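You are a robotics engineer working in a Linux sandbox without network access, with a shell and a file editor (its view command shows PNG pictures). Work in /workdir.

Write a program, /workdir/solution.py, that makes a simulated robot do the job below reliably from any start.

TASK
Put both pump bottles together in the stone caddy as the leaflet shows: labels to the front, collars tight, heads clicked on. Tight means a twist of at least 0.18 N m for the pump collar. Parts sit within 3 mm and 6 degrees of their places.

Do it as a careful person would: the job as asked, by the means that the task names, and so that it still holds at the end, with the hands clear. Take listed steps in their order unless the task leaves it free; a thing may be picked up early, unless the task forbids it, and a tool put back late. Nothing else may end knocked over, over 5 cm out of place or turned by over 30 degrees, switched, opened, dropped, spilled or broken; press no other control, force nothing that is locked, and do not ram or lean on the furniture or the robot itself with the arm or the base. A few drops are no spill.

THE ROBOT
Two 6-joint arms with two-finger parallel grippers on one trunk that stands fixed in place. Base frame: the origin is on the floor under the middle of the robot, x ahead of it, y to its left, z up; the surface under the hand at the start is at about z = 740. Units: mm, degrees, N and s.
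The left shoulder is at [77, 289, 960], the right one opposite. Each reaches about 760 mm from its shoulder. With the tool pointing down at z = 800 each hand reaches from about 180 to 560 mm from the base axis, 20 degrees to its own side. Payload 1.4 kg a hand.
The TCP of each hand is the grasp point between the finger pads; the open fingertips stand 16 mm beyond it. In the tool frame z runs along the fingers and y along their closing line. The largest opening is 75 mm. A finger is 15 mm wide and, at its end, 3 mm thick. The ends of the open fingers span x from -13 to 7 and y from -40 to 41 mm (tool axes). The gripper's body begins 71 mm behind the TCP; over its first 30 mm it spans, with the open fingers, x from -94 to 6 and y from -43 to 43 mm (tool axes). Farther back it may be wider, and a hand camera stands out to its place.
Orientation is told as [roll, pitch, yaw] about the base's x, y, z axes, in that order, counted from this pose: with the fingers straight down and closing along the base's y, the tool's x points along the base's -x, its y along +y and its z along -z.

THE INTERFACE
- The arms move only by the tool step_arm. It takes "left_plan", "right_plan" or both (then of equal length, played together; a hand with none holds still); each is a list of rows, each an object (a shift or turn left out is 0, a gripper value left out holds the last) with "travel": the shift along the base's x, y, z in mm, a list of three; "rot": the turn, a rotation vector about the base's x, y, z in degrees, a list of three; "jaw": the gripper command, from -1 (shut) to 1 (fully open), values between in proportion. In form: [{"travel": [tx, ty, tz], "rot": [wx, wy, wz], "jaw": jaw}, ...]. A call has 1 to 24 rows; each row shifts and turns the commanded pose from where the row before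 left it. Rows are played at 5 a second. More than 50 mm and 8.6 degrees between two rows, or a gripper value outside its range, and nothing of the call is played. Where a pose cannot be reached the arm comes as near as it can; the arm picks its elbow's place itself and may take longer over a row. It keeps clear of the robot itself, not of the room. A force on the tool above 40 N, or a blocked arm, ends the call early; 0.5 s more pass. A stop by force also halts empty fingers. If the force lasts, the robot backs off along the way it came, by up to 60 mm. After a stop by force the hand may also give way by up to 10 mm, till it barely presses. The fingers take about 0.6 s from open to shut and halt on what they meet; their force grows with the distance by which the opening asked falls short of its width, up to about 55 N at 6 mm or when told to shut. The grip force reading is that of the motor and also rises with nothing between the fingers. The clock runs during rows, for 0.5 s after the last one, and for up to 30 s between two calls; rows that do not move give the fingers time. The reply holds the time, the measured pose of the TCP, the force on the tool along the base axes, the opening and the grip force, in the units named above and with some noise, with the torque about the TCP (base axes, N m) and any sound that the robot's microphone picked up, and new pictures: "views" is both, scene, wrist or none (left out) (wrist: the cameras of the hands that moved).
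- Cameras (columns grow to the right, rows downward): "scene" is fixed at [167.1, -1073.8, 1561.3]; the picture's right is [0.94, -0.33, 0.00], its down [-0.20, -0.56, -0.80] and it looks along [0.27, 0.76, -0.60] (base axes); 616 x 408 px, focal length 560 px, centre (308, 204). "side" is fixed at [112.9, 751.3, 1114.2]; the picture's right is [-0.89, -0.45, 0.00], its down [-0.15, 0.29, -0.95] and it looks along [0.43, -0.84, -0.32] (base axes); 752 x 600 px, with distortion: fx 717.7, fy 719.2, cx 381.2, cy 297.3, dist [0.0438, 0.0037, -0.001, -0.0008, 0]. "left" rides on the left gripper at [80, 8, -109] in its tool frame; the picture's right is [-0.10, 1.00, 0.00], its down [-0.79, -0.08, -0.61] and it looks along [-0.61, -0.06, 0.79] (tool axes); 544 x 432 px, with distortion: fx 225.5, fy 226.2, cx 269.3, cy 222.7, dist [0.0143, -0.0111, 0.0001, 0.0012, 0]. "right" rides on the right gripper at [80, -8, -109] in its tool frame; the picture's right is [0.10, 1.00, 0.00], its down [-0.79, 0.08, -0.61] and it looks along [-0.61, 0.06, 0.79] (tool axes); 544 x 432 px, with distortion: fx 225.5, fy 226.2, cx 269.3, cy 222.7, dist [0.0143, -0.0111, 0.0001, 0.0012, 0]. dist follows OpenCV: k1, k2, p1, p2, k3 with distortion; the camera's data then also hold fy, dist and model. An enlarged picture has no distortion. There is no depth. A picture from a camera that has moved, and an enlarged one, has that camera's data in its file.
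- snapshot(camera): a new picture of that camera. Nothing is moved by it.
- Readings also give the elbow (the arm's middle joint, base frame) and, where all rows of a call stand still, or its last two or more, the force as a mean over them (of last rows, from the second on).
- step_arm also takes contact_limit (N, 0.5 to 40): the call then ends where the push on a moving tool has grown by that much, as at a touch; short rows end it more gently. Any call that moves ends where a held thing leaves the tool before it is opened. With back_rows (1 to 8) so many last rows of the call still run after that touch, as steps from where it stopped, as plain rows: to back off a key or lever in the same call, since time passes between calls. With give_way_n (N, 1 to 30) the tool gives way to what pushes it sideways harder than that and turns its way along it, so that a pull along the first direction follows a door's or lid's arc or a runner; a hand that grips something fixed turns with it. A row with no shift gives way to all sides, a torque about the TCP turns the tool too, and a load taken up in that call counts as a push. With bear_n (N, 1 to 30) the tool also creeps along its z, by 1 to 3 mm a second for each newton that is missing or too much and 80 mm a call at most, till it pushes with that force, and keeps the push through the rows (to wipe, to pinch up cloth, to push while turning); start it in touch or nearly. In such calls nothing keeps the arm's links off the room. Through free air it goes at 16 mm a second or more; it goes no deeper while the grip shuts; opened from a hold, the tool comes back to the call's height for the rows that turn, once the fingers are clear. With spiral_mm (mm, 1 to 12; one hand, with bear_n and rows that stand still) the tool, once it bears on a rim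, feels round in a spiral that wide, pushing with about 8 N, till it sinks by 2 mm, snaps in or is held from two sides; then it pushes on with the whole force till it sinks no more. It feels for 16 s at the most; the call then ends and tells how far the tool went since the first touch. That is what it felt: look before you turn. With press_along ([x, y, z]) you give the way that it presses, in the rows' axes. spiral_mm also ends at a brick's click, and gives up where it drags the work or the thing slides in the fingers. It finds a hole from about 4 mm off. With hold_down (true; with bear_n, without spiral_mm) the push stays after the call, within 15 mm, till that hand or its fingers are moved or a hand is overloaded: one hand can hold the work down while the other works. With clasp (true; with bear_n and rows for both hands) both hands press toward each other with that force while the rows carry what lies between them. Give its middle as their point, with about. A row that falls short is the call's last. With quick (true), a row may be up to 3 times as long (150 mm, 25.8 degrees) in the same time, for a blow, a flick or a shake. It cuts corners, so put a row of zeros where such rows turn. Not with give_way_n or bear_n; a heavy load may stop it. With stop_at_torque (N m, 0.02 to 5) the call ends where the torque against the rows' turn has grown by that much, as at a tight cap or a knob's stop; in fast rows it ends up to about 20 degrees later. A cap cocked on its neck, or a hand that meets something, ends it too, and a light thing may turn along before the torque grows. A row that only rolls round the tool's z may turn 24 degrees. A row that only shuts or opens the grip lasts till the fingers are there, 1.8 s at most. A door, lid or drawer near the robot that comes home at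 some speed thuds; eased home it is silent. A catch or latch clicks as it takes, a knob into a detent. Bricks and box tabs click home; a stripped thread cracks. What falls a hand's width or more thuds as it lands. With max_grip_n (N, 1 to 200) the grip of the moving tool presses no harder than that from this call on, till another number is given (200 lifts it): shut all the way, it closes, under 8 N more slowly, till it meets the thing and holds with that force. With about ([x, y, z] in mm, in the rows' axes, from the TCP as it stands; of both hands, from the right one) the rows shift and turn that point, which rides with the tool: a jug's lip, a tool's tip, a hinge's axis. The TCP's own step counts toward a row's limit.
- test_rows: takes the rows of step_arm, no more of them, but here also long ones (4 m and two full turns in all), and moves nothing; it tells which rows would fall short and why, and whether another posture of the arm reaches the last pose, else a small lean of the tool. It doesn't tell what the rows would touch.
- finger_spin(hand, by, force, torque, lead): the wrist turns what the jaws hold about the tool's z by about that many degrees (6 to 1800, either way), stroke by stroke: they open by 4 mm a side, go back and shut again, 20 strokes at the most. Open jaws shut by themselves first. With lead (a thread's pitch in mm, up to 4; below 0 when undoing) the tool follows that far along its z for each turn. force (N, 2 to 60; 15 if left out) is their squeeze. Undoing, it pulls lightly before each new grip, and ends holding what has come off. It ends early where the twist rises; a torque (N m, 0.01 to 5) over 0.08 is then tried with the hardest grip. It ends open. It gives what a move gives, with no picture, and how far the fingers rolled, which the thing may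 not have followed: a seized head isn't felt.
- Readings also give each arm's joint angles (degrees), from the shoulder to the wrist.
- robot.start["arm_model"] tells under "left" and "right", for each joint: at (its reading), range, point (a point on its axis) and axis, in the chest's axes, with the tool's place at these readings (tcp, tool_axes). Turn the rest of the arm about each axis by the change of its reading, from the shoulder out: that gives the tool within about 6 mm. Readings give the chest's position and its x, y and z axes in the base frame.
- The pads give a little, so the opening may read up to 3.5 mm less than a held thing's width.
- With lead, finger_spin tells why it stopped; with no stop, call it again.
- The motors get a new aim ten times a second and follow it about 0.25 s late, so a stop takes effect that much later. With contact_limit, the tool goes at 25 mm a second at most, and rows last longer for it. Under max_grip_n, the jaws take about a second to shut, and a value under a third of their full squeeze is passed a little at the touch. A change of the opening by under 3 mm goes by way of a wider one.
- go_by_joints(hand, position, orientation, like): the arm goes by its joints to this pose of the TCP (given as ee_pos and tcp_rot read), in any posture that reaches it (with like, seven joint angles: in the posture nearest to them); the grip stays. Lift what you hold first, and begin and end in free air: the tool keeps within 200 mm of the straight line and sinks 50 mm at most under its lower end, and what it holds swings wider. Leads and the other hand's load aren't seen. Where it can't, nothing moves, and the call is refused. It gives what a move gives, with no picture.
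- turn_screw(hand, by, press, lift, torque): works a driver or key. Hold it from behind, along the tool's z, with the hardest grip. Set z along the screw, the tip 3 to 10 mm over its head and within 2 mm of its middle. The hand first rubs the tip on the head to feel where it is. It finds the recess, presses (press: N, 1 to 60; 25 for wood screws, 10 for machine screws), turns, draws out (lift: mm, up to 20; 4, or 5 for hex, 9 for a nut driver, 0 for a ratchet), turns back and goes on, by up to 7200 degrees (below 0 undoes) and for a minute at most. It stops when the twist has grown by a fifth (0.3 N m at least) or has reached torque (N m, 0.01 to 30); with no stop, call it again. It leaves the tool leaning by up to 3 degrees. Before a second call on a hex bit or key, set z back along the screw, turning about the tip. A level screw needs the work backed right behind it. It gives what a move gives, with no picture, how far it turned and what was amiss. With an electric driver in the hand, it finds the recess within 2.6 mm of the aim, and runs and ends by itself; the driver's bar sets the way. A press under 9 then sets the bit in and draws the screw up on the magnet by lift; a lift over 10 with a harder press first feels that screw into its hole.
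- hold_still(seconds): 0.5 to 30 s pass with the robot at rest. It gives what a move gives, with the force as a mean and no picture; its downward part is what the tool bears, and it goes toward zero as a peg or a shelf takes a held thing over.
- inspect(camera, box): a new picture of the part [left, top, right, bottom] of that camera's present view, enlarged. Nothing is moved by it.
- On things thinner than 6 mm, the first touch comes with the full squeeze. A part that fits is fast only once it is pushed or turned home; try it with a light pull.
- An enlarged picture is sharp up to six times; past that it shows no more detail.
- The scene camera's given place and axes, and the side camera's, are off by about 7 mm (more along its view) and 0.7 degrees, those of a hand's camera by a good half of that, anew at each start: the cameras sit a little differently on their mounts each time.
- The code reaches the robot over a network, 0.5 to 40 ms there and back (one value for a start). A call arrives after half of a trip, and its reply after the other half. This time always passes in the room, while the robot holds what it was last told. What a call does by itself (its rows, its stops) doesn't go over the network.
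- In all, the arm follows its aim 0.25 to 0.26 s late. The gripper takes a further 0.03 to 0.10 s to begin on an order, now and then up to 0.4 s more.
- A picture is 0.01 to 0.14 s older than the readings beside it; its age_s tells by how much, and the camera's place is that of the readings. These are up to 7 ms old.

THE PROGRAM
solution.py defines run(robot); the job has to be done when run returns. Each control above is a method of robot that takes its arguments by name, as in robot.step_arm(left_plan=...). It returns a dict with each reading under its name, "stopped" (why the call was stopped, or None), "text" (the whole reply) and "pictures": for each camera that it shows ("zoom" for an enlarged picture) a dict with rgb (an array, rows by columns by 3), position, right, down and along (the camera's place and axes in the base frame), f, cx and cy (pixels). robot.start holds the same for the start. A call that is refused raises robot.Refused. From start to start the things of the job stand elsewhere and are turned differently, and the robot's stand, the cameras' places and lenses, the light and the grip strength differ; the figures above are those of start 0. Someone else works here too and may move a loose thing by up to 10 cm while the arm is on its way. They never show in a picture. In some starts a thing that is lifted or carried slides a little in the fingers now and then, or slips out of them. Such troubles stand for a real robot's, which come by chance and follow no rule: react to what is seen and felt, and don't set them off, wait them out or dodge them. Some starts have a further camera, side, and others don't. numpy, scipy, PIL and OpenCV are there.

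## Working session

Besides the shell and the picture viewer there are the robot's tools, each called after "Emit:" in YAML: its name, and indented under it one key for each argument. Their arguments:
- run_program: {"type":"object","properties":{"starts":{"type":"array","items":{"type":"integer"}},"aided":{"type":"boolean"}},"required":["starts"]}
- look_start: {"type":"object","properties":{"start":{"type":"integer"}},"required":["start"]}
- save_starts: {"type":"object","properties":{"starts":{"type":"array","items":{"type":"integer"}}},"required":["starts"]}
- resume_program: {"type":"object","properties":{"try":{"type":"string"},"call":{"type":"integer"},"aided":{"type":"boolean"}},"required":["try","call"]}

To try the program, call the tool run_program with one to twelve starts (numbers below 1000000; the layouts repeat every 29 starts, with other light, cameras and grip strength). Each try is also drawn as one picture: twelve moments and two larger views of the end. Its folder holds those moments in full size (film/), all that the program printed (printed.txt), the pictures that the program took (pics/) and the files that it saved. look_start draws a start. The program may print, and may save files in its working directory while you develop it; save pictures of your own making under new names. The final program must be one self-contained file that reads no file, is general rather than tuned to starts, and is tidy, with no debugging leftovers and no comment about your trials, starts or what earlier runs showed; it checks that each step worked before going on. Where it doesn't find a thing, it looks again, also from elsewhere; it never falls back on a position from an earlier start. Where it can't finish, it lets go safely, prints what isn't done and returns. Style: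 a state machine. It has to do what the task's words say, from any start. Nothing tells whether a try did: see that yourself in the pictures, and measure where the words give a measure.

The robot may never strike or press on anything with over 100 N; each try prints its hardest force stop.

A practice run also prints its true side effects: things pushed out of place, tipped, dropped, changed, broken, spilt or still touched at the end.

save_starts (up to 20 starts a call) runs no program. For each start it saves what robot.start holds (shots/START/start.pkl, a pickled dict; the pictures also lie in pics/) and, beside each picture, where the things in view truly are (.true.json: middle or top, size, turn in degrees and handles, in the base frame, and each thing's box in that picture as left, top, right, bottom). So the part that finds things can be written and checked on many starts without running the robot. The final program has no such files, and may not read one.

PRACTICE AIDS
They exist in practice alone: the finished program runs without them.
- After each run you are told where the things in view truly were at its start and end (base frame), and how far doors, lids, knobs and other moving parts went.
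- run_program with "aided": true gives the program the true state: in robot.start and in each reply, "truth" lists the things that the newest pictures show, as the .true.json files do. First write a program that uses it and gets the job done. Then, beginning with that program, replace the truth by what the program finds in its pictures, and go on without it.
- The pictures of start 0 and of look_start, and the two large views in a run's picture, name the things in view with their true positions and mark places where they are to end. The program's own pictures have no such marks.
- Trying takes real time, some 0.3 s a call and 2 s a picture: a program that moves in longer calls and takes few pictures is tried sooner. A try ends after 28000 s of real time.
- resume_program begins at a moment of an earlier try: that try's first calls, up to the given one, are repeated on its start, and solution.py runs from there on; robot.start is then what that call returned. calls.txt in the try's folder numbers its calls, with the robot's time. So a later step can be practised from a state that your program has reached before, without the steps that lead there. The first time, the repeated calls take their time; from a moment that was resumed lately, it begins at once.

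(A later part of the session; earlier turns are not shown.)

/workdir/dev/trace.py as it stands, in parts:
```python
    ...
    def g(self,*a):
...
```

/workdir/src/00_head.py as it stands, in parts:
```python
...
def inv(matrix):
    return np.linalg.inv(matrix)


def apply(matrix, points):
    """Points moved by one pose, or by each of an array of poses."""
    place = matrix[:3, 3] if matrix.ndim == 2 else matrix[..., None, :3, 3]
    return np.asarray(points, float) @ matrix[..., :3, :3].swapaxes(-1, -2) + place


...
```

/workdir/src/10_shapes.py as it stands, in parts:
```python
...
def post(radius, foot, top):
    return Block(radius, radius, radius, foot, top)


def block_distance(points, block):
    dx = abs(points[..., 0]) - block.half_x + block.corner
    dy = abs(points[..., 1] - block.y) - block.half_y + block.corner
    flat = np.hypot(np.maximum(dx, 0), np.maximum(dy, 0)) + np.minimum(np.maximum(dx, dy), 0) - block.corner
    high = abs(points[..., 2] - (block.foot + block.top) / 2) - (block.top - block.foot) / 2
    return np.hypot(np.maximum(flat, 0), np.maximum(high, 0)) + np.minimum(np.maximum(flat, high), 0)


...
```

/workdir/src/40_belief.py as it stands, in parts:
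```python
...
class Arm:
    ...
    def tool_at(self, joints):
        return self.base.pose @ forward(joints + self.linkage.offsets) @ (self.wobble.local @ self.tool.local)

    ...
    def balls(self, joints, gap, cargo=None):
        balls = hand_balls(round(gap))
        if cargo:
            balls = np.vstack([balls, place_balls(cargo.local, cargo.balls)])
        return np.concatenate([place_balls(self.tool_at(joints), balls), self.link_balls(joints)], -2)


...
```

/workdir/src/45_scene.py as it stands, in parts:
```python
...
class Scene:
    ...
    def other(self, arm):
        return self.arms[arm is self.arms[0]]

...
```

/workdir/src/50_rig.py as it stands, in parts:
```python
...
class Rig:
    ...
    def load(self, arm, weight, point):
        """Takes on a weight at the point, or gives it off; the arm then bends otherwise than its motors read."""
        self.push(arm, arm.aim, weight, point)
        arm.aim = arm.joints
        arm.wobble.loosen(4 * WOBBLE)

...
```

```bash
cd /workdir && cat src/70_job*
```

```text
# ---------------------------------------------------------------------------- the job

STAND_WEIGHT, STAND_PACE = 5.0, 0.3
THREAD_PITCH, THREAD_TURN, TIGHT_HEIGHT, TIGHT_TORQUE = 2.0, 1100.0, 96.0, 0.3
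SURVEY_POSTURES = np.array([(-22.0, -25, 100, 84, 0, 0), (-12, 5, 70, 82, 0, 0)])
PATIENCE, SEARCHES = 40, 10


class Job:
    """The state machine. Each state is a method that returns the next one; a setback leads to recover.

    The stacks hold what is in place in each pocket, from the bottle up, and side names the one that is worked on.
    Fast are the collars found tight and the heads found clicked on and facing front. Patience runs out over the
    attempts since the last step forward.
    """

    def __init__(self, robot):
        self.robot, self.scene = robot, Scene(robot.start)
        self.rig = Rig(robot, self.scene)
        self.eyes = Eyes(self.rig, self.scene)
        self.finder, self.planner = Finder(self.eyes), Planner(self.scene)
        self.stacks, self.fast, self.clicked = {side: [] for side in BOTTLES}, set(), set()
        self.views = list(itertools.product(self.scene.arms, SURVEY_POSTURES))
        self.arm, self.side, self.move, self.part = self.scene.arms[0], BOTTLES[0], None, None
        self.patience, self.searches, self.sought = PATIENCE, 0, None

    def run(self):
        state = self.begin
        while state:
            try:
                state = state()
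            except (Setback, self.robot.Refused) as setback:
                print(f"Setback in {state.__name__}: {setback}.")
                self.patience -= 1
                self.planner.unrest += 0.5
                state = self.recover if self.patience > 0 else self.finish

    # ---- helpers

    @property
    def stack(self):
        return self.stacks[self.side]

    @property
    def socket(self):
        return self.stack[0] if self.stack else self.scene.pockets[self.side]

    @property
    def front(self):
        """The heading in the socket that counts as the front: midway between those of the bottle and the caddy."""
        return -heading(self.socket.local[:3, X]) / 2

    @property
    def cameras(self):
        return [self.arm.camera] + self.scene.fixed_cameras

    def awaited(self, side):
        """The kind of part that comes next on this side."""
        return (side, *PUMP_PARTS, None)[len(self.stacks[side])]

    def host(self, thing):
        """What the part goes into or onto."""
        return [self.scene.pockets[self.side].parent, *self.stack][FITTINGS[thing.kind].host]

    def height(self, thing):
        return (inv(self.socket.pose) @ thing.pose)[2, 3]

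    def askew(self, head):
        return abs(heading(head.local[:3, X]) - self.front)

    def advance(self):
        self.patience, self.planner.unrest = PATIENCE, 0.0

    def go(self, arm, joints, gap=None):
        self.arm = arm
        pace = 1.0 if not arm.held else STAND_PACE if arm.held.kind == "stand" else 0.7
        self.rig.drive(arm, self.planner.route(arm, joints, gap or arm.gap), pace, gap)

    def travel(self, arm, joints, gap=None):
        """Takes the other arm out of the way, and this one to the posture."""
        other = self.scene.other(arm)
        if abs(other.joints - other.rest).max() > 3:
            self.go(other, other.rest)
        self.go(arm, joints, gap)

    def lift(self):
        """Straight up, and with a part in the hand so far that it is out of any bottle below."""
        thing = self.arm.held
        height = SKIM + 5 if thing and thing.kind == "stand" else HOVER
        for pocket in self.scene.pockets.values() if thing and thing.kind in FITTINGS else ():
            x, y, z = apply(inv(pocket.pose) @ self.arm.tool.pose, PAD)
            if math.hypot(x, y) < 40:
                height = max(HOVER / 2, FITTINGS[thing.kind].clear + self.move.hold.height + 18 - z)
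        self.rig.rise(self.arm, height)

    def release(self):
        """Lets go, and takes the fingers off the thing."""
        arm, hold = self.arm, self.move.hold
        self.rig.open(arm, hold.width + 0.85 * hold.room)
        self.part, arm.held = arm.held, None
        self.part.attach(None)
        self.rig.rise(arm, HOVER + 30 * (self.part.kind == "collar"))

    def sees(self, thing):
        """Whether the hand's camera sees the thing in its place; if it cannot tell, it looks from nearby."""
        arm, posture = self.arm, self.arm.joints
        seen = self.eyes.look(arm.camera, thing)[0]
        if seen is None:
            self.go(arm, self.planner.peek(arm, thing.middle))
            seen = self.eyes.look(arm.camera, thing)[0]
            if seen:
                self.go(arm, posture)
        return seen

    def lose(self, thing, reason):
        """Forgets a thing that is not where it should be."""
        for arm in self.scene.arms:
            arm.held = None if arm.held is thing else arm.held
        for stack in self.stacks.values():
            stack[:] = [part for part in stack if part is not thing]
        thing.attach(None)
        thing.trust, self.finder.unseen[:] = 0, 1
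        return Setback(f"the {thing.kind} {reason}")

    # ---- looking round

    def begin(self):
        """Clears the view of the fixed cameras, and finds what they show."""
        for arm in self.scene.arms:
            self.eyes.find_fingers(arm, Picture(arm.camera, self.robot.start["pictures"][arm.name]))
            self.rig.drive(arm, [arm.rest])
        pictures = [self.rig.picture(camera) for camera in self.scene.fixed_cameras]
        for picture in pictures:
            self.finder.place_leaflet(picture)
        for picture in pictures:
            self.finder.scan(picture)
        return self.survey

    def survey(self):
        """Looks down at one more part of the table."""
        arm, posture = self.views.pop(0)
        self.travel(arm, posture * (SIDE[arm.name], 1, 1, 1, 1, 1))
        picture = self.rig.picture(arm.camera)
        self.finder.scan(picture)
        self.finder.place_leaflet(picture)
        return self.take_stock

    def take_stock(self):
        """Goes on looking till the whole kit is found, or what is missing has been sought for long enough."""
        if self.views:
            return self.survey
        self.patience -= 1
        if self.patience <= 0:
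            return self.finish
        if self.scene.missing() != self.sought:
            self.sought, self.searches = self.scene.missing(), 0
        if (self.sought and self.searches < SEARCHES) or "caddy" in self.sought or self.scene.unread():
            return self.search
        if not self.planner.table:
            places = np.array([thing.middle[:2] for thing in self.scene.known(*LOOKS) if thing.trust > 1])
            self.planner.table = places.min(0) - (0, 60), places.max(0)
        return self.choose

    def search(self):
        """Looks from a new place: at a face that may be lettered, or for a thing that is missing."""
        self.searches += 1
        if self.searches % 5 == 4:
            return self.peer
        unread = next(iter(self.scene.unread()), None)
        if unread:
            lettering, placed = LETTERING[unread.kind], unread.pose @ spin(Z, self.planner.random.choice(unread.fronts))
            target, normal = apply(placed, lettering.points.mean((0, 1))), placed[:3, :3] @ lettering.normal
        else:
            target, normal = self.finder.likeliest(self.scene.lost(*self.sought)), UP
        self.travel(*self.planner.viewpoint(target, normal), FULL_GAP)
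        self.finder.scan(self.rig.picture(self.arm.camera))
        return self.take_stock

    def peer(self):
        """Looks whether a missing part has got into a place that awaits it.

        A spring cannot be seen there; one that was lost right over it counts as inside till the piston tells.
        """
        for side in BOTTLES:
            self.side, kind = side, self.awaited(side)
            over = any(norm((thing.middle - self.socket.pose[:3, 3])[:2]) < 20 for thing in self.scene.lost(kind))
            if kind in self.sought and (kind != "spring" or (over and self.searches > 5)):
                self.part = self.scene.enlist(kind)
                self.part.local = self.socket.pose
                self.look_at_socket(kind)
                if self.is_in_socket(self.part):
                    self.part.trust = FULL_TRUST
                    return self.confirm
                self.part.attach(None)
        return self.take_stock

    def look_at_socket(self, kind):
        target = apply(self.socket.pose, [0, 0, FITTINGS[kind].release + BLOCKS[kind][-1].top])
        self.travel(*self.planner.viewpoint(target), FULL_GAP)

    # ---- deciding

    def choose(self):
        """Makes fast what is in place, fetches what the bottles would be in the way of, then takes the next part."""
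        for side, stack in self.stacks.items():
            if stack and stack[-1].kind in ("collar", "head") and stack[-1] not in self.fast:
                self.side, top = side, stack[-1]
                return self.tighten if top.kind == "collar" else self.start(cheapest(
                    self.planner.fitting(top, picks, self.socket.pose) for picks in self.planner.all_picks(top)))
        level = min(map(len, self.stacks.values()))
        sides = sorted((side for side in BOTTLES if len(self.stacks[side]) == level),
                       key=lambda side: -self.scene.pockets[side].pose[0, 3])
        self.side, done = sides[0], level > len(PUMP_PARTS)
        move = cheapest(self.planner.plan(thing, self.socket.pose, thing.kind == self.awaited(self.side))
                        for thing in self.scene.loose(*PUMP_PARTS)
                        if level <= PUMP_PARTS.index(thing.kind) + 1 and self.planner.is_awkward(thing))
        stand, home = self.scene.best("stand"), self.scene.stand_goal()
        if not move and home is not None and (done or self.patience == PATIENCE - 1):
            move = cheapest(self.planner.putting(stand, picks, home) for picks in self.planner.all_picks(stand))
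        if move or done:
            return self.start(move) if move else self.review
        options = [(np.inf, self.side, None)]
        for side in sides:
            self.side = side
            moves = [self.planner.plan(thing, self.socket.pose, True) for thing in self.scene.loose(self.awaited(side))]
            options += [(move.cost + FULL_TRUST - move.thing.trust, side, move) for move in moves if move]
            if any(cost < EASY for cost, _, _ in options):
                break
        _, self.side, move = min(options, key=lambda option: option[0])
        return self.start(move)

    def start(self, move):
        self.move = move
        return self.approach if move else self.search

    # ---- taking and putting

    def approach(self):
        """Takes the open fingers round the thing, looking at it on the way down."""
        _, arm, thing, hold, grip, _, _ = self.move
        planned, rocking = thing.middle, 2.5 * (thing.kind == "barrel")
        self.travel(arm, arm.joints_for(aloft(thing.pose @ grip, HOVER)), hold.width + hold.room)
        thing.unsettle((1.5, 1.5, 0, rocking, rocking, 1.5))
        if not self.sees(thing):
            raise self.lose(thing, "is not where it was")
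        if norm(thing.middle - planned) > 12:
            return self.take_stock
        self.rig.glide(arm, aloft(thing.pose @ grip, HOVER - 12))
        if hold != HOLDS[thing.kind][0] or thing.kind == "stand":
            self.eyes.look(arm.camera, thing)
            self.rig.settle(arm, aloft(thing.pose @ grip, HOVER / 2))
        self.rig.glide(arm, aloft(thing.pose @ grip, 3))
        thing.unsettle((0.5, 0.5, 0, 0, 0, 0.5))
        if self.eyes.look(arm.camera, thing)[0] is False:
            raise self.lose(thing, "is not between the fingers")
        self.rig.settle(arm, thing.pose @ grip, tries=2)
        return self.grasp

    def grasp(self):
        _, arm, thing, hold, _, _, _ = self.move
        self.rig.grip(arm, hold.force)
        if not (arm.gap > 3 if hold.rough else -4.5 < arm.gap - hold.width < 2.5):
            self.rig.open(arm, hold.width + hold.room)
            thing.unsettle((4, 4, 0, 0, 0, 6))
            raise Setback(f"the fingers did not close on the {thing.kind}")
        if thing.kind == "stand":
            self.rig.load(arm, STAND_WEIGHT, thing.middle)
        arm.held, thing.trust = thing, FULL_TRUST
        thing.attach(arm.tool)
        axis = thing.local[:3, Z]
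        thing.local = pose(swing(axis, axis * (1, hold.rough, 1)), PAD) @ shift(*-PAD) @ thing.local
        thing.loosen((0.7, 1.5, 0.7, 2, 3, 2), arm.tool.pose @ shift(*PAD))
        thing.loosen((0, 0, 0, 0, 0, 3.5))
        if thing in self.stack:
            self.eyes.find_held(arm)
            return self.press
        self.lift()
        self.eyes.find_held(arm)
        return self.carry

    def carry(self):
        """Takes the part over its goal; if it sits otherwise in the fingers than planned, the plan is made anew."""
        _, arm, thing, hold, grip, goal, final = self.move
        gripped = shift(z=hold.height)
        if goal is None or norm(unscrew(inv(gripped) @ grip @ thing.local @ gripped)) > 7:
            self.patience -= 1
            move = self.planner.replan(self.move, self.socket.pose)
            if not move or self.patience <= 0:
                raise Setback(f"there is no place for the {thing.kind} in this grip")
            self.move = move
            return self.carry
        low_way = self.planner.skim(arm, thing, grip, goal) if thing.kind == "stand" else None
        if low_way is None:
            self.travel(arm, arm.joints_for(aloft(goal @ grip, FITTINGS[thing.kind].clear + 18 if final else HOVER)))
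        else:
            self.rig.drive(arm, low_way, STAND_PACE)
        before = thing.local
        if not self.eyes.find_held(arm) and final:
            self.move = self.move._replace(goal=None, final=False)
            return self.carry
        if norm(rotvec(inv(before) @ thing.local)) > 5:
            return self.carry
        return self.insert if final else self.set_down

    def set_down(self):
        _, arm, thing, _, _, goal, _ = self.move
        self.rig.settle(arm, aloft(goal @ inv(thing.local), 7), tries=2)
        thing.loosen((1, 0.2, 1, 0.3, 2, 0.3), arm.tool.pose @ shift(*PAD))
        self.eyes.look(arm.camera, thing)
        self.rig.glide(arm, shift(z=-0.8) @ goal @ inv(thing.local), 0.1, touching=True)
        if thing.kind == "stand":
            self.rig.load(arm, -STAND_WEIGHT, thing.middle)
        self.release()
        thing.put(None, resting(thing.kind, thing.settled()[1], thing.middle), (3, 3, 0.3, 0.3, 0.3, 4))
        if not self.sees(thing):
            raise self.lose(thing, "did not stay where it was put")
        return self.take_stock

    # ---- fitting

    def over_socket(self, height, offset=(0, 0), sway=0.0):
        """The tool pose that holds the part at this height, in line with the mouth of its host till it is in."""
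        thing = self.arm.held
        host, back = self.host(thing), inv(self.socket.pose)
        mouth = apply(back @ host.pose, [0, 0, host.blocks[-1].top])[:2] * (host.kind != "caddy")
        mouth *= np.clip((height - FITTINGS[thing.kind].gate + 16) / 8, 0, 1)
        turn = self.front if thing.kind in FACING else heading((back @ self.move.goal)[:3, X])
        return self.socket.pose @ shift(*(mouth + offset), height) @ spin(Z, turn + sway) @ inv(thing.local)

    def line_up(self, height, cameras):
        """Sees the part and its host in the same pictures, and holds the one over the other."""
        arm, thing = self.arm, self.arm.held
        host = self.host(thing)
        others = [part for part in self.stack[:2] if part is not host]
        self.rig.glide(arm, self.over_socket(height + 3))
        thing.loosen((0.5, 0.1, 0.5, 0.3, 1, 0.3), arm.tool.pose @ shift(*PAD))
        verdicts = [self.eyes.look(camera, host, thing, *others[1:], also=others[:1]) for camera in cameras]
        for part, seen in zip((host, thing), zip(*verdicts)):
            if verdict(seen) is False:
                raise Setback(f"the {part.kind} is not seen where it should be")
        self.rig.settle(arm, self.over_socket(height))

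    def circle_down(self, top, bottom, snags):
        """Lowers the part, circling so that it finds its way in; it ends in the middle.

        After snags it goes more slowly and in wider circles, and a bottle is turned to and fro as well.
        """
        kind, count = self.arm.held.kind, 24 if snags else 12
        turns = np.arange(1, count + 1) * 2 * math.pi / 4.4
        offsets = (0.5 + 0.6 * snags) * np.c_[np.cos(turns), np.sin(turns)] * (turns < turns[-1])[:, None]
        sways = min(3 * snags, 7) * (kind in BOTTLES) * np.sin(np.linspace(0, 4 * math.pi, count + 1)[1:])
        tools = [self.over_socket(*step) for step in zip(np.linspace(top, bottom, count + 1)[1:], offsets, sways)]
        self.rig.trace(self.arm, tools, 2.5 * (kind == "head"))

    def insert(self):
        """Lowers the part bit by bit; where it sits on a rim it is lifted, lined up again and circled more widely."""
        thing, caddy = self.arm.held, self.scene.pockets[self.side].parent
        fitting = FITTINGS[thing.kind]
        caddy.unsettle((1, 1, 0, 0, 0, 0.5))
        self.line_up(fitting.clear + 12, self.cameras[:1])
        height, snags = fitting.gate + 3, 0
        self.line_up(height, self.cameras)
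        for _ in range(12):
            lower = max(height - (7.5 if snags else 9), fitting.release)
            last = lower == fitting.release
            self.circle_down(height, lower, snags)
            caddy.unsettle((snags, snags, 0, 0, 0, snags / 2))
            if self.height(thing) < lower + 3 + last * min(snags, 2) and (thing.kind != "head" or self.click()):
                if last:
                    self.release()
                    return self.confirm
                height, snags = lower, 0
            elif snags < 4:
                height, snags = fitting.gate + 3 if thing.kind == "head" else self.height(thing) + 2.5, snags + 1
                thing.loosen((0.5, 0.2, 0.5, 1.5, 2.5, 1.5), self.arm.tool.pose @ shift(*PAD))
                thing.loosen((0, 0, 0, 0, 0, 3))
                self.line_up(height, self.cameras[::-1])
            else:
                break
        raise Setback(f"the {thing.kind} does not go in")

    def click(self):
        """Pushes the held head straight down its stem, harder and harder; True once it is heard to snap on."""
        arm, head = self.arm, self.arm.held
        self.rig.glide(arm, self.over_socket(self.height(head)), 0.3, touching=True)
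        for force in range(4, 30, 3):
            if head in self.clicked or self.rig.snapped:
                break
            self.rig.push(arm, arm.joints_for(self.over_socket(self.height(head))), -force, head.pose[:3, 3])
        self.rig.drive(arm, [arm.joints_for(self.over_socket(self.height(head)))], 0.2, touching=True)
        if self.rig.snapped:
            self.clicked.add(head)
        return head in self.clicked

    def press(self):
        """Turns a head that is on its stem to the front, and clicks it on if it is not yet."""
        self.click()
        self.release()
        return self.confirm

    def is_in_socket(self, thing, heights=None):
        """Measures how the part sits; False if it is not seen. A spring in its place is hidden by the barrel."""
        fitting = FITTINGS[thing.kind]
        heights = heights or [*np.arange(fitting.seat, fitting.gate + 4, 4)] + [SUNK_HEIGHT] * (thing.kind == "piston")
        seen = self.eyes.gauge(self.cameras, thing, self.socket, heights, self.stack[:1] or [self.host(thing)])
        return bool(seen) or (thing.kind == "spring" and self.height(thing) < fitting.seat + 1)

    def is_seated(self, thing):
        return (abs(self.height(thing) - FITTINGS[thing.kind].seat) < (8 if thing.kind == "head" else 4)
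                and angle(thing.pose[:3, Z], self.socket.pose[:3, Z]) < 6)

    def confirm(self):
        """Sees whether the part has come to rest in its place; if it seems not, looks again from elsewhere."""
        thing = self.part
        if not (self.is_in_socket(thing) and self.is_seated(thing)):
            thing.attach(None)
            self.look_at_socket(thing.kind)
            if not self.is_in_socket(thing):
                raise self.lose(thing, "is not seen in its place")
        if thing not in self.stack:
            if not self.is_seated(thing):
                thing.attach(None)
                if thing.kind == "piston" and self.height(thing) < SUNK_HEIGHT + 5:
                    raise self.lose(self.stack[-1], "is not under its piston")
                raise Setback(f"the {thing.kind} does not sit right")
            if thing.kind in BOTTLES and self.finder.is_misread(self.cameras, thing):
                thing.attach(None)
                thing.fronts = list(LETTERING[thing.kind].turns)
                raise Setback(f"the label of the {thing.kind} bottle is not at the front")
            self.stack.append(thing)
            self.advance()
        if thing.kind == "head" and self.askew(thing) < 3 and (
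                thing in self.clicked or self.height(thing) < FITTINGS["head"].seat + 1.2):
            self.fast.add(thing)
        return self.take_stock

    def twist(self, arc, at, degrees, torque, pace):
        """Turns the collar stroke by stroke along the arc of grips, from the one that the open hand is at.

        Returns the grip that the hand ends at, how far the collar turned, and whether the torque stopped it.
        """
        arm, hold, turned = self.arm, HOLDS["collar"][0], 0.0
        step = rotvec(arc[1] @ inv(arc[0]))[2]
        while True:
            falls = [shift(z=TIGHT_HEIGHT + 2.5 + THREAD_PITCH * step * index / 360) for index in range(len(arc))]
            postures = arm.joints_for(self.socket.pose @ falls @ arc)
            self.rig.drive(arm, postures[at::-1])
            self.rig.settle(arm, arm.tool_at(postures[0]), tries=2)
            self.rig.grip(arm, hold.force)
            if abs(arm.gap - hold.width) > 3:
                raise Setback("the fingers did not close on the collar")
            last = min(len(arc), 1 + math.ceil((degrees - turned) / abs(step)))
            stopped = self.rig.drive(arm, postures[1:last], pace, touching=True, stop_at_torque=torque)
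            at = norm(postures - arm.joints, axis=1).argmin()
            turned += abs(step) * (at if stopped else last - 1)
            self.rig.open(arm, hold.width + hold.room)
            if stopped or turned >= degrees - 1:
                return at, turned, "torque" in str(stopped)

    def tighten(self):
        """Screws the collar down till it holds the torque twice over; one that binds too high is undone again."""
        collar, hold = self.stack[-1], HOLDS["collar"][0]
        arm, arc, entries = self.planner.stroke(collar, self.socket.pose @ shift(z=TIGHT_HEIGHT + 2.5))

        def around(index, above):
            return self.socket.pose @ shift(z=TIGHT_HEIGHT + 2.5 + above) @ arc[index]

        self.travel(arm, arm.joints_for(around(entries[0], 70)), hold.width + hold.room)
        self.scene.pockets[self.side].parent.unsettle((1, 1, 0, 0, 0, 0.5))
        for above in (35, 0):
            if not verdict(self.eyes.look(arm.camera, self.socket, collar)):
                raise Setback("the collar is not seen where it should be")
            self.rig.glide(arm, around(entries[0], above))
        self.eyes.look(arm.camera, collar)
        at, turned, tight = entries[0], 0.0, False
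        for _ in range(4):
            if not tight and turned < 1.4 * THREAD_TURN:
                at, more, stopped = self.twist(arc, at, 1.5 * THREAD_TURN - turned, TIGHT_TORQUE, 0.8)
                at, last, tight = self.twist(arc, at, 24, TIGHT_TORQUE + 0.05, 0.2) if stopped else (at, 0, False)
                turned += more + last
        high = self.is_in_socket(collar, [TIGHT_HEIGHT, TIGHT_HEIGHT + 4]) and self.height(collar) > TIGHT_HEIGHT + 1.8
        if tight and high:
            at = len(arc) - 1 - self.twist(arc[::-1], len(arc) - 1 - at, turned + 120, 2 * TIGHT_TORQUE, 0.6)[0]
        way_out = entries[abs(entries - at).argmin()]
        way_back = np.linspace(at, way_out, 1 + abs(at - way_out)).round().astype(int)
        self.rig.drive(arm, arm.joints_for(around(way_back, 0)))
        self.rig.rise(arm, 70)
        if high or not tight:
            raise Setback("the collar did not come down tight")
        self.fast.add(collar)
        self.advance()
        return self.take_stock

    # ---- ending

    def recover(self):
        """Gets the hand clear, and takes stock of what it holds and of what lies where."""
        arm, caddy = self.arm, self.scene.best("caddy")
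        self.rig.relax(arm)
        self.rig.play(arm, [{}])
        if arm.held and arm.gap < EMPTY_GAP:
            self.lose(arm.held, "left the hand")
        if not arm.held and arm.squeezing:
            self.rig.open(arm, arm.gap + 12)
        self.lift()
        if caddy:
            caddy.unsettle((3, 3, 0, 0, 0, 1.5))
            if verdict([self.eyes.look(camera, caddy)[0] for camera in self.cameras]) is False:
                caddy.unsettle((12, 12, 0, 0, 0, 5))
                caddy.trust *= bool(verdict([self.eyes.look(camera, caddy)[0] for camera in self.cameras]))
        for camera in self.cameras[::-1]:
            self.finder.scan(self.rig.picture(camera))
        if not arm.held:
            return self.take_stock
        ready = self.eyes.find_held(arm) and self.scene.best("caddy") and not self.scene.unread()
        self.move = self.move._replace(goal=None, final=self.move.final and ready and self.planner.unrest < 1.5)
        return self.carry

    def review(self):
        """A last look at both bottles, with the hands out of the way."""
        self.travel(self.arm, self.arm.rest, FULL_GAP)
        for side, (bottle, *_, head) in self.stacks.items():
            self.side = side
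            head.unsettle((0.3, 0.3, 1, 0, 0, 2))
            seen = verdict([self.eyes.look(camera, head, bottle)[0] for camera in self.scene.fixed_cameras])
            if seen and self.askew(head) > 4.2:
                self.fast.remove(head)
                return self.take_stock
        return self.finish

    def finish(self):
        """Puts down what is held, takes the hands away, and tells what is not done."""
        for arm in (self.arm, self.scene.other(self.arm)):
            with contextlib.suppress(Setback, self.robot.Refused):
                if arm.held:
                    self.let_go(arm)
            with contextlib.suppress(Setback, self.robot.Refused):
                self.go(arm, arm.rest)
        undone = [f"the {kind} is not in place on the {side} side" for side, stack in self.stacks.items()
                  for kind in ("bottle", *PUMP_PARTS)[len(stack):]]
        undone += [f"the {part.kind} of the {side} bottle is not fast" for side, stack in self.stacks.items()
                   for part in stack if part.kind in ("collar", "head") and part not in self.fast]
        if self.scene.stand_goal() is not None:
            undone.append("the stand is not back in its place")
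        print("Not done: " + "; ".join(undone) + "." if undone else "Both pump bottles are put together.")

    def let_go(self, arm):
        """Lowers the held thing, over a free place if one can be reached, till it touches down."""
        with contextlib.suppress(Setback):
            move = self.planner.replan(self.move._replace(goal=None, final=False), None)
            if move:
                self.travel(arm, arm.joints_for(aloft(move.goal @ move.grip, HOVER)))
        clearance = apply(arm.held.pose, arm.held.shape.points)[:, 2].min() - TABLE
        self.rig.glide(arm, shift(z=-clearance) @ arm.tool.pose, touching=True, contact_limit=20)
        self.release()


def run(robot):
    Job(robot).run()
```

```bash
cd /workdir && cat src/40_belief* src/30_arm*
```

```text
# ---------------------------------------------------------------------------- belief

WOBBLE = np.array([0.8, 0.8, 0.8, 0.25, 0.25, 0.25])
WOBBLE_RANGE = 50.0


def variances(spread):
    return np.diag(np.square(np.asarray(spread, float)))


class Belief:
    """An error-state Kalman filter over a tree of frames."""

    def __init__(self):
        self.frames, self.covariance = [], np.zeros((0, 0))

    def enrol(self, frame, spread):
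        first = len(self.covariance)
        self.frames.append(frame)
        self.covariance = np.pad(self.covariance, (0, 6))
        self.covariance[first:, first:] = variances(spread)
        return slice(first, first + 6)

    def between(self, origin, frame):
        """The pose of a frame seen from another (None is the room), and its slopes by the state."""
        if origin is None:
            return frame.pose, frame.slopes()
        placed = inv(origin.pose) @ frame.pose
        return placed, frame.slopes() - carried(placed) @ origin.slopes()

    def spread(self, origin, frame):
        slopes = self.between(origin, frame)[1]
        return slopes @ self.covariance @ slopes.T

    def absorb(self, origin, frame, step, information, floor):
        """Takes in a best estimate of the pose between two frames, made with a prior widened by the floor."""
        placed, slopes = self.between(origin, frame)
        shared = self.covariance @ slopes.T
        spread = slopes @ shared
        loose = inv(spread + floor)
        aim = placed @ screw(spread @ loose @ step)
        for _ in range(3):
            change = shared @ loose @ step
            for other in self.frames:
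                other.nudge(change[other.block])
            step = unscrew(inv(frame.pose) @ origin.pose @ aim)
        self.covariance -= shared @ information @ inv(np.eye(6) + (spread + floor) @ information) @ shared.T
        self.covariance = (self.covariance + self.covariance.T) / 2

    def expect(self, origin, frame, placed, spread, pivot=np.eye(4)):
        """Takes in that a frame must have about this pose in another, with a spread at the pivot in it."""
        floor = 1e-4 * np.eye(6)
        information = carried(pivot).T @ inv(variances(spread)) @ carried(pivot)
        miss = unscrew(inv(frame.pose) @ origin.pose @ placed)
        step = np.linalg.solve(information + inv(self.spread(origin, frame) + floor), information @ miss)
        self.absorb(origin, frame, step, information, floor)


class Frame:
    """A pose in a parent frame (None is the room) that is known within some spread."""

    def __init__(self, belief, parent, local, spread):
        self.belief, self.parent, self.local = belief, parent, local
        self.block = belief.enrol(self, spread)

    @property
    def pose(self):
        return self.parent.pose @ self.local if self.parent else self.local

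    def own_slopes(self):
        return np.eye(6)

    def slopes(self):
        """The step of this frame, in its own axes, per unit of each state."""
        slopes = np.zeros((6, len(self.belief.covariance)))
        slopes[:, self.block] = self.own_slopes()
        return slopes + carried(self.local) @ self.parent.slopes() if self.parent else slopes

    def nudge(self, step):
        self.local = self.local @ screw(step)

    def loosen(self, spread, axes=None):
        """Adds doubt, in the frame's own axes or along and about those of the given pose."""
        carry = np.eye(6) if axes is None else carried(inv(axes) @ self.pose)
        self.belief.covariance[self.block, self.block] += carry @ variances(spread) @ carry.T

    def fade(self, keep):
        self.belief.covariance[self.block] *= keep
        self.belief.covariance[:, self.block] *= keep

    def attach(self, parent):
        """From now on the frame rides on this parent, from where it is."""
        self.local, slopes = self.belief.between(parent, self)
        self.parent = parent
        covariance = self.belief.covariance
        covariance[self.block] = slopes @ covariance
        covariance[:, self.block] = covariance @ slopes.T


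class Linkage(Frame):
    """The chain of joints from shoulder to tool; its states are the errors of the joint readings."""

    def __init__(self, belief, parent, joints):
        self.joints, self.offsets = joints, np.zeros(6)
        super().__init__(belief, parent, forward(joints), (0.8, 0.8, 1.2, 2.2, 2.2, 2.2))

    def own_slopes(self):
        steps = inv(self.local) @ forward(self.joints + self.offsets + 0.1 * np.eye(6))
        return 10 * np.c_[steps[:, :3, 3], rotvec(steps)].T

    def nudge(self, step):
        self.offsets = self.offsets + step
        self.bend(self.joints)

    def bend(self, joints):
        self.joints, self.local = joints, forward(joints + self.offsets)


class Camera(Frame):
    def __init__(self, belief, parent, local, spread, name, data):
        super().__init__(belief, parent, local, spread)
        self.name, self.f, self.centre = name, data["f"], np.array([data["cx"], data["cy"]])
        self.size = np.array(np.shape(data["rgb"])[1::-1])


class Arm:
    """An arm as its motors read it, and where its tool and its camera are believed to be."""

    def __init__(self, belief, name, start):
        self.name, self.gap, self.held, self.squeezing = name, start[name + "_finger_gap"], None, False
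        self.shoulder = shift(*SHOULDER[name])
        self.rest = np.array([10.0 * SIDE[name], -20, 115, 75, 0, 0])
        read, picture = self.reading(start), start["pictures"][name]
        self.mount = inv(read) @ camera_pose(picture)
        self.base = Frame(belief, None, self.shoulder, (6, 6, 6, 0.8, 0.8, 0.8))
        self.linkage = Linkage(belief, self.base, inverse(inv(self.shoulder) @ read))
        self.wobble = Frame(belief, self.linkage, np.eye(4), WOBBLE)
        self.tool = Frame(belief, self.wobble, np.eye(4), (2, 2, 2, 0.6, 0.6, 0.6))
        self.camera = Camera(belief, self.tool, self.mount, (3.5, 3.5, 4.5, 0.35, 0.35, 0.35), name, picture)
        self.aim = self.joints

    @property
    def joints(self):
        return self.linkage.joints

    def reading(self, reply):
        turn = Rotation.from_euler("xyz", reply[self.name + "_tcp_rot"], degrees=True).as_matrix()
        return pose(turn, reply[self.name + "_ee_pos"]) @ TOOL_DOWN

    def follow(self, read):
        """Takes a new reading of the tool; what was learnt about the old posture alone fades."""
        joints = inverse(inv(self.shoulder) @ read)
        keep = math.exp(-norm(joints - self.joints) / WOBBLE_RANGE)
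        self.linkage.bend(joints)
        self.wobble.local = screw(keep * unscrew(self.wobble.local))
        self.wobble.fade(keep)
        self.wobble.loosen(WOBBLE * math.sqrt(1 - keep * keep))

    def tool_at(self, joints):
        return self.base.pose @ forward(joints + self.linkage.offsets) @ (self.wobble.local @ self.tool.local)

    def joints_for(self, tools):
        return inverse(inv(self.base.pose) @ tools @ inv(self.wobble.local @ self.tool.local)) - self.linkage.offsets

    def leeway(self, joints):
        """Degrees left to the nearest joint limit; a nearly straight elbow counts by the reach that is left.

        A wrist that is bent more than it reads meets its stop early, the more so the straighter the elbow.
        """
        bend = np.maximum(joints[..., 2] - FOREARM_BEND, 1)
        wrist = WRIST_STOP - joints[..., 3] - self.linkage.offsets[3] * (0.5 + 32 / bend)
        reach = np.minimum(0.0196 * bend ** 2 - 1, 0.44 * bend)
        return np.min([np.minimum(joints - LOWEST, HIGHEST - joints).min(-1), wrist, reach], axis=0)

    def lag(self):
        """How far the tool is from where it is aimed."""
        return norm((forward(self.joints) - forward(self.aim))[:3, 3])

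    def outlines(self):
        """The shapes of the hand with their poses."""
        tool = self.tool.pose
        fingers = [(shape, tool @ shift(y=side * self.gap / 2)) for side, shape in FINGER_SHAPES.items()]
        return [(GRIPPER_SHAPE, tool), *fingers]

    def link_balls(self, joints):
        chain = links(joints + self.linkage.offsets)
        return np.concatenate([place_balls(self.base.pose @ link, balls) for link, balls in zip(chain, LINK_BALLS)], -2)

    def balls(self, joints, gap, cargo=None):
        balls = hand_balls(round(gap))
        if cargo:
            balls = np.vstack([balls, place_balls(cargo.local, cargo.balls)])
        return np.concatenate([place_balls(self.tool_at(joints), balls), self.link_balls(joints)], -2)


class Thing(Frame):
    """A thing of the job. Its origin is at its foot, z is its axis and -y its front.

    trust counts the looks that found it against those that did not. fronts are the turns about its axis
    at which its lettered side may yet be.
    """

    def __init__(self, belief, kind):
        super().__init__(belief, None, np.eye(4), np.zeros(6))
        self.kind, self.shape, self.blocks = kind, SHAPES[kind], BLOCKS[kind]
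        self.trust, self.fronts = 0, [0]
        balls = []
        for block in self.blocks:
            half = min(block.half_x, block.half_y)
            radius = block.corner + math.hypot(half - block.corner, block.half_y - block.corner)
            levels = np.linspace(block.foot, block.top, 3 + int((block.top - block.foot) / max(radius, 10)))
            along = np.linspace(half - block.half_x, block.half_x - half, round(block.half_x / half))
            balls += [(x, block.y, z, radius) for z in levels[1:-1] for x in along]
        self.balls = np.array(balls)

    @property
    def middle(self):
        return apply(self.pose, self.shape.middle)

    @property
    def is_read(self):
        return len(self.fronts) == 1

    def put(self, parent, local, spread):
        """Forgets where the thing was. The spread is along and about the room's axes, at its middle."""
        self.parent, self.local = parent, local
        self.fade(0)
        self.unsettle(spread)

    def settled(self):
        """The way of resting that is nearest to the present attitude, and the attitude that goes with it."""
        rolls = spin(Z, np.arange(0, 360, ROLL_STEPS.get(self.kind, 1)))
        downs = apply(pose(self.pose) @ rolls, unit(RESTS[self.kind]))
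        roll, way = np.unravel_index(downs[..., 2].argmin(), downs.shape[:2])
        return RESTS[self.kind][way], pose(swing(downs[roll, way], -UP) @ self.pose[:3, :3])

    def turn_frame(self, degrees):
        """Turns the frame about the axis without moving the thing."""
        carry, covariance = carried(spin(Z, degrees)), self.belief.covariance
        self.local = self.local @ spin(Z, degrees)
        covariance[self.block] = carry @ covariance[self.block]
        covariance[:, self.block] = covariance[:, self.block] @ carry.T

    def unsettle(self, spread):
        self.loosen(spread, shift(*self.middle))


# ---------------------------------------------------------------------------- kinematics

HANDS = ("left", "right")
SIDE = {"left": 1, "right": -1}
SHOULDER = {"left": np.array([60.0, 300.0, 960.0]), "right": np.array([60.0, -300.0, 960.0])}
UPPER_ARM, FOREARM, WRIST, SHOULDER_OFFSET, FOREARM_BEND = 264.0, 252.24, 74.0, 20.0, 13.76
WRIST_TO_TCP = np.array([44.0, 0.0, 166.3])
LOWEST = np.array([-148.0, -88.0, 20.0, -88.0, -88.0, -118.0])
HIGHEST = np.array([148.0, 118.0, 175.0, 88.0, 88.0, 118.0])
WRIST_STOP = 90.0
STIFFNESS = np.array([300.0, 300, 300, 20, 20, 20])  # N m per radian
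TOOL_DOWN = spin(Y, 180)


def links(joints):
    """The poses of upper arm, forearm, wrist and tool, seen from the shoulder, for one posture or many."""
    upper = spin(Z, joints[..., 0]) @ shift(x=SHOULDER_OFFSET) @ spin(Y, joints[..., 1])
    forearm = upper @ shift(z=UPPER_ARM) @ spin(Y, joints[..., 2] - FOREARM_BEND)
    wrist = forearm @ shift(z=FOREARM) @ spin(Y, joints[..., 3] + FOREARM_BEND)
    tool = wrist @ shift(z=WRIST) @ spin(X, joints[..., 4]) @ spin(Z, joints[..., 5]) @ shift(*WRIST_TO_TCP)
    return upper, forearm, wrist, tool


def forward(joints):
    return links(joints)[-1]


def inverse(tools):
    """Joint angles for tool poses seen from the shoulder. Beyond reach the elbow comes out under its range."""
    turn = tools[..., :3, :3]
    wrist = tools[..., :3, 3] - turn @ WRIST_TO_TCP
    bearing = np.arctan2(wrist[..., 1], wrist[..., 0])
    cos, sin = np.cos(bearing)[..., None], np.sin(bearing)[..., None]
    outward, across = cos * turn[..., 0, :] + sin * turn[..., 1, :], cos * turn[..., 1, :] - sin * turn[..., 0, :]
    pitch = np.arctan2(outward[..., 2], turn[..., 2, 2]) % (2 * math.pi)
    out = np.hypot(wrist[..., 0], wrist[..., 1]) - SHOULDER_OFFSET - WRIST * np.sin(pitch)
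    high = wrist[..., 2] - WRIST * np.cos(pitch)
    stretch = (out ** 2 + high ** 2 - UPPER_ARM ** 2 - FOREARM ** 2) / (2 * UPPER_ARM * FOREARM)
    bend = np.arccos(np.clip(stretch, -1, 1))
    upper = np.arctan2(out, high) - np.arctan2(FOREARM * np.sin(bend), UPPER_ARM + FOREARM * np.cos(bend))
    elbow = bend + FOREARM_BEND * DEG - np.maximum(stretch - 1, 0)
    sideways, roll = -np.arcsin(np.clip(across[..., 2], -1, 1)), np.arctan2(across[..., 0], across[..., 1])
    return np.degrees(np.stack([bearing, upper, elbow, pitch - upper - elbow, sideways, roll], -1))


def yielding(joints, force, point):
    """How far the soft joints give way to an upward force at a point seen from the shoulder."""
    steps = forward(joints + 0.01 * np.eye(6)) @ inv(forward(joints))
    levers = (apply(steps, [point])[:, 0, 2] - point[2]) / (10 * DEG)
    return np.degrees(force * levers / STIFFNESS)


# Sections of a finger: z, x of its sloping edge, thickness. Its straight edge is at FINGER_FRONT.
FINGER = np.array([[16, -6, 2.5], [-12, -31, 6.5], [-27, -45, 13], [-40, -60, 19], [-51, -94, 24], [-68, -94, 24]])
FINGER_FRONT = 6.0
PAD = np.array([-1.5, 0.0, 8.0])
FULL_GAP, EMPTY_GAP = 75.0, 1.8
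TIP_BALLS = 16
LINK_BALLS = [np.array([(0, 0, z, 48.0) for z in np.linspace(0, UPPER_ARM, 6)]),
              np.array([(0, 0, z, 45.0) for z in np.linspace(50, FOREARM, 5)]),
              np.array([(50, 0, 0, 45.0), (50, 0, WRIST, 45.0)])]


@functools.lru_cache
def hand_balls(gap):
    """Balls (x, y, z, radius) in the tool frame that fill the fingers, the gripper and its camera.

    They are the more generous the farther they lie from the pads, where the pose is known best.
    The first TIP_BALLS of them are the fingertips.
    """
    balls = []
    for z in (14.5, 9, 3, -4, -12, -22, -33, -45, -58):
        back, thick = (np.interp(-z, -FINGER[:, 0], FINGER[:, k]) for k in (1, 2))
        count = 2 + int((FINGER_FRONT - back - thick) / max(14, 1.3 * thick))
        for x in np.linspace(back + thick / 2, FINGER_FRONT - thick / 2, count):
            balls += [(x, side * (gap + thick) / 2, z, thick / 2) for side in (-1, 1)]
    balls += [(-88, side * (gap / 2 + y), -58, 8) for side in (-1, 1) for y in (5, 19)]
    balls += [(x, y, -78, 15) for x in (-84, -58, -31, -5) for y in (-32, -11, 11, 32)]
    balls += [(-44, 0, z, 30) for z in (-105, -135, -165)] + [(-83, 0, -98, 18)]
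    balls += [(x, 0, -120, 12) for x in (0, 20, 40, 60)]
    balls += [(88 + x, y, z - 120, 7.5) for x, z in ((8, 1), (-1, 8), (-8, -1), (1, -8)) for y in (-13, 0, 13)]
    balls = np.array(balls, float)
    balls[:, 3] += 0.025 * norm(balls[:, [0, 2]] - PAD[[0, 2]], axis=1)
    return balls


def aloft(tools, height):
    """Tool poses drawn back upwards, as steeply as open fingers can slide off what is between them."""
    closing, raised = tools[..., :3, Y], np.array(tools)
    raised[..., :3, 3] += height * unit(UP - closing * closing[..., 2:])
    return raised


def place_balls(poses, balls):
    places = apply(poses, balls[:, :3])
    return np.concatenate([places, np.broadcast_to(balls[:, 3:], places.shape[:-1] + (1,))], -1)
```

```bash
cd /workdir && ls -t tmp/*.py | head -5; cat tmp/s.py; grep -n "def post\|^Block\|def block_distance" -A8 src/10_shapes.py
```

```text
tmp/s.py
tmp/seat.py
tmp/tight.py
tmp/t17.py
tmp/t16.py
from dev.lib import *
from dev.ld import *
import glob,re
def gapof(j,joints=None):
    a=j.arm;o=j.scene.other(a)
    A=a.balls(a.joints if joints is None else joints,a.gap);B=o.balls(o.joints,o.gap)
    d=norm(A[:,None,:3]-B[:,:3],axis=2)-A[:,3:]-B[:,3];i,k=np.unravel_index(d.argmin(),d.shape)
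    return d.min().round(),i-len(A),k-len(B),A[i].round(),B[k].round()
for f in ('210_recover','233_grasp','239_recover'):
    try: j=load(f'039_start149/st/{f}.pkl');print(f,*gapof(j))
    except FileNotFoundError: pass
rows=[]
for f in sorted(sum([glob.glob(f'runs/{r}_*/st/*_grasp.pkl') for r in ('037','038','039')],[])):
    j=load(f[5:]);rows.append((gapof(j)[0],f[5:],j.arm.name,j.move.thing.kind))
rows.sort()
for r in rows[:10]: print(*r)
213:Block = namedtuple("Block", "half_x half_y corner foot top y", defaults=[0.0])
214-
215-
216:def post(radius, foot, top):
217-    return Block(radius, radius, radius, foot, top)
218-
219-
220:def block_distance(points, block):
221-    dx = abs(points[..., 0]) - block.half_x + block.corner
222-    dy = abs(points[..., 1] - block.y) - block.half_y + block.corner
223-    flat = np.hypot(np.maximum(dx, 0), np.maximum(dy, 0)) + np.minimum(np.maximum(dx, dy), 0) - block.corner
224-    high = abs(points[..., 2] - (block.foot + block.top) / 2) - (block.top - block.foot) / 2
225-    return np.hypot(np.maximum(flat, 0), np.maximum(high, 0)) + np.minimum(np.maximum(flat, high), 0)
226-
227-
228-BOTTLE_BLOCKS = [Block(25, 25, 7, 0, 88), post(17, 88, 108)]
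```

```bash
cd /workdir && grep -l "would meet" runs/*/log.txt; grep -h -o "out of reach.*" runs/03[0-9]*/log.txt | cut -c1-260 | head -20
```

```text
runs/039_start149/log.txt
out of reach, approached as far as the arm can: row 1 (row 1: the arm can't take that pose from this posture; short by 0.0 mm and 3.0 degrees) | left joints allow a turn about the tool's z of: [130.0, -100.0]
out of reach, approached as far as the arm can: row 22 (row 22: the arm would meet the other arm; short by 16.0 mm and 3.0 degrees) | left joints allow a turn about the tool's z of: [30.0, 0.0]
out of reach, approached as far as the arm can: row 3 (row 3: the arm would meet the other arm; short by 3.0 mm and 1.0 degrees) | left joints allow a turn about the tool's z of: [30.0, 0.0]
out of reach, approached as far as the arm can: row 1 (row 1: the arm would meet the other arm; short by 7.0 mm and 0.0 degrees) | left joints allow a turn about the tool's z of: [30.0, 0.0]
out of reach, approached as far as the arm can: row 1 (row 1: the arm would meet the other arm; short by 6.0 mm and 1.0 degrees) | left joints allow a turn about the tool's z of: [30.0, 0.0]
```

```bash
cd /workdir && export OMP_NUM_THREADS=1 OPENBLAS_NUM_THREADS=1 && cat > tmp/s.py <<'E'
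from dev.lib import *
from dev.ld import *
import glob,re
def gapof(j,joints=None):
    a=j.arm;o=j.scene.other(a)
    A=a.balls(a.joints if joints is None else joints,a.gap)
    T=o.tool_at(o.joints)
    L=apply(inv(T),A[:,:3])
    d=block_distance(L,post(40,-170,16))-A[:,3]
    i=d.argmin()
    return d.min().round(),i-len(A),L[i].round(),round(o.gap)
for f in ('210_recover','233_grasp','239_recover'):
    try: j=load(f'039_start149/st/{f}.pkl');print(f,*gapof(j))
    except FileNotFoundError: pass
rows=[]
for f in sorted(sum([glob.glob(f'runs/{r}_*/st/*.pkl') for r in ('037','038','039')],[])):
    j=load(f[5:]);g=gapof(j);rows.append((g[0],f[5:],j.arm.name,j.move and j.move.thing.kind,str(g[1:])))
rows.sort()
print(len(rows))
for r in rows[:25]: print(*r)
print(np.percentile([r[0] for r in rows],[1,2,5,10,25,50]))
print(j.arm.tool_at(j.arm.rest).round())
E
time python -m tmp.s
```

```text
210_recover 57.0 -31 [ 28. 123.  47.] 45
233_grasp 51.0 -3 [ 44. 129.  26.] 45
239_recover 125.0 -31 [ 71. 150. 114.] 45
1681
44.0 039_start149/st/221_choose.pkl left barrel (np.int64(-46), array([41., 58., 70.]), 45)
51.0 039_start149/st/233_grasp.pkl left barrel (np.int64(-3), array([ 44., 129.,  26.]), 45)
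57.0 039_start149/st/210_recover.pkl left barrel (np.int64(-31), array([ 28., 123.,  47.]), 45)
66.0 038_start135/st/541_grasp.pkl right head (np.int64(-3), array([  27., -147.,   38.]), 45)
102.0 038_start135/st/207_choose.pkl left barrel (np.int64(-52), array([-119.,   95.,   18.]), 44)
103.0 037_start119/st/544_grasp.pkl right head (np.int64(-3), array([  16., -187.,   28.]), 45)
103.0 038_start131/st/190_choose.pkl right amber (np.int64(-46), array([ -72., -141.,   39.]), 75)
105.0 039_start148/st/562_grasp.pkl right head (np.int64(-3), array([  18., -188.,   29.]), 46)
111.0 038_start138/st/307_grasp.pkl right collar (np.int64(-31), array([  13., -167.,   85.]), 46)
116.0 039_start147/st/205_choose.pkl left spring (np.int64(-51), array([-43., 145.,  77.]), 44)
123.0 038_start135/st/190_insert.pkl left barrel (np.int64(-49), array([-134.,  122.,  -55.]), 44)
125.0 039_start148/st/205_grasp.pkl right barrel (np.int64(-3), array([   5., -208.,   37.]), 46)
125.0 039_start149/st/239_recover.pkl left barrel (np.int64(-31), array([ 71., 150., 114.]), 45)
127.0 039_start147/st/211_grasp.pkl left spring (np.int64(-49), array([-26., 122., 135.]), 44)
129.0 038_start132/st/453_grasp.pkl right collar (np.int64(-3), array([ -31., -211.,    8.]), 46)
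130.0 039_start147/st/426_grasp.pkl right collar (np.int64(-3), array([ -29., -212.,   26.]), 56)
131.0 039_start148/st/131_insert.pkl left green (np.int64(-45), array([-123.,  141.,   35.]), 41)
132.0 039_start144/st/575_grasp.pkl right head (np.int64(-3), array([ -58., -207.,   41.]), 46)
133.0 037_start119/st/137_insert.pkl left green (np.int64(-45), array([-123.,  144.,   36.]), 41)
133.0 039_start148/st/161_choose.pkl left green (np.int64(-45), array([-126.,  141.,   37.]), 41)
134.0 037_start119/st/159_choose.pkl left green (np.int64(-45), array([-124.,  143.,   38.]), 41)
134.0 039_start160/st/196_choose.pkl right amber (np.int64(-46), array([ -79., -171.,   52.]), 75)
135.0 038_start130/st/316_grasp.pkl right collar (np.int64(-3), array([ -48., -215.,    5.]), 47)
135.0 039_start147/st/191_recover.pkl left spring (np.int64(-47), array([-37., 165.,  98.]), 44)
139.0 039_start143/st/125_choose.pkl left amber (np.int64(-52), array([-32., 187.,  18.]), 44)
[131.8 147.6 197.  243.  303.  388. ]
[[  -1.    0.    0.  235.]
 [   0.    1.   -0. -340.]
 [  -0.   -0.   -1. 1008.]
 [   0.    0.    0.    1.]]
real	0m11.386s
user	0m3.328s
sys	0m2.091s
```

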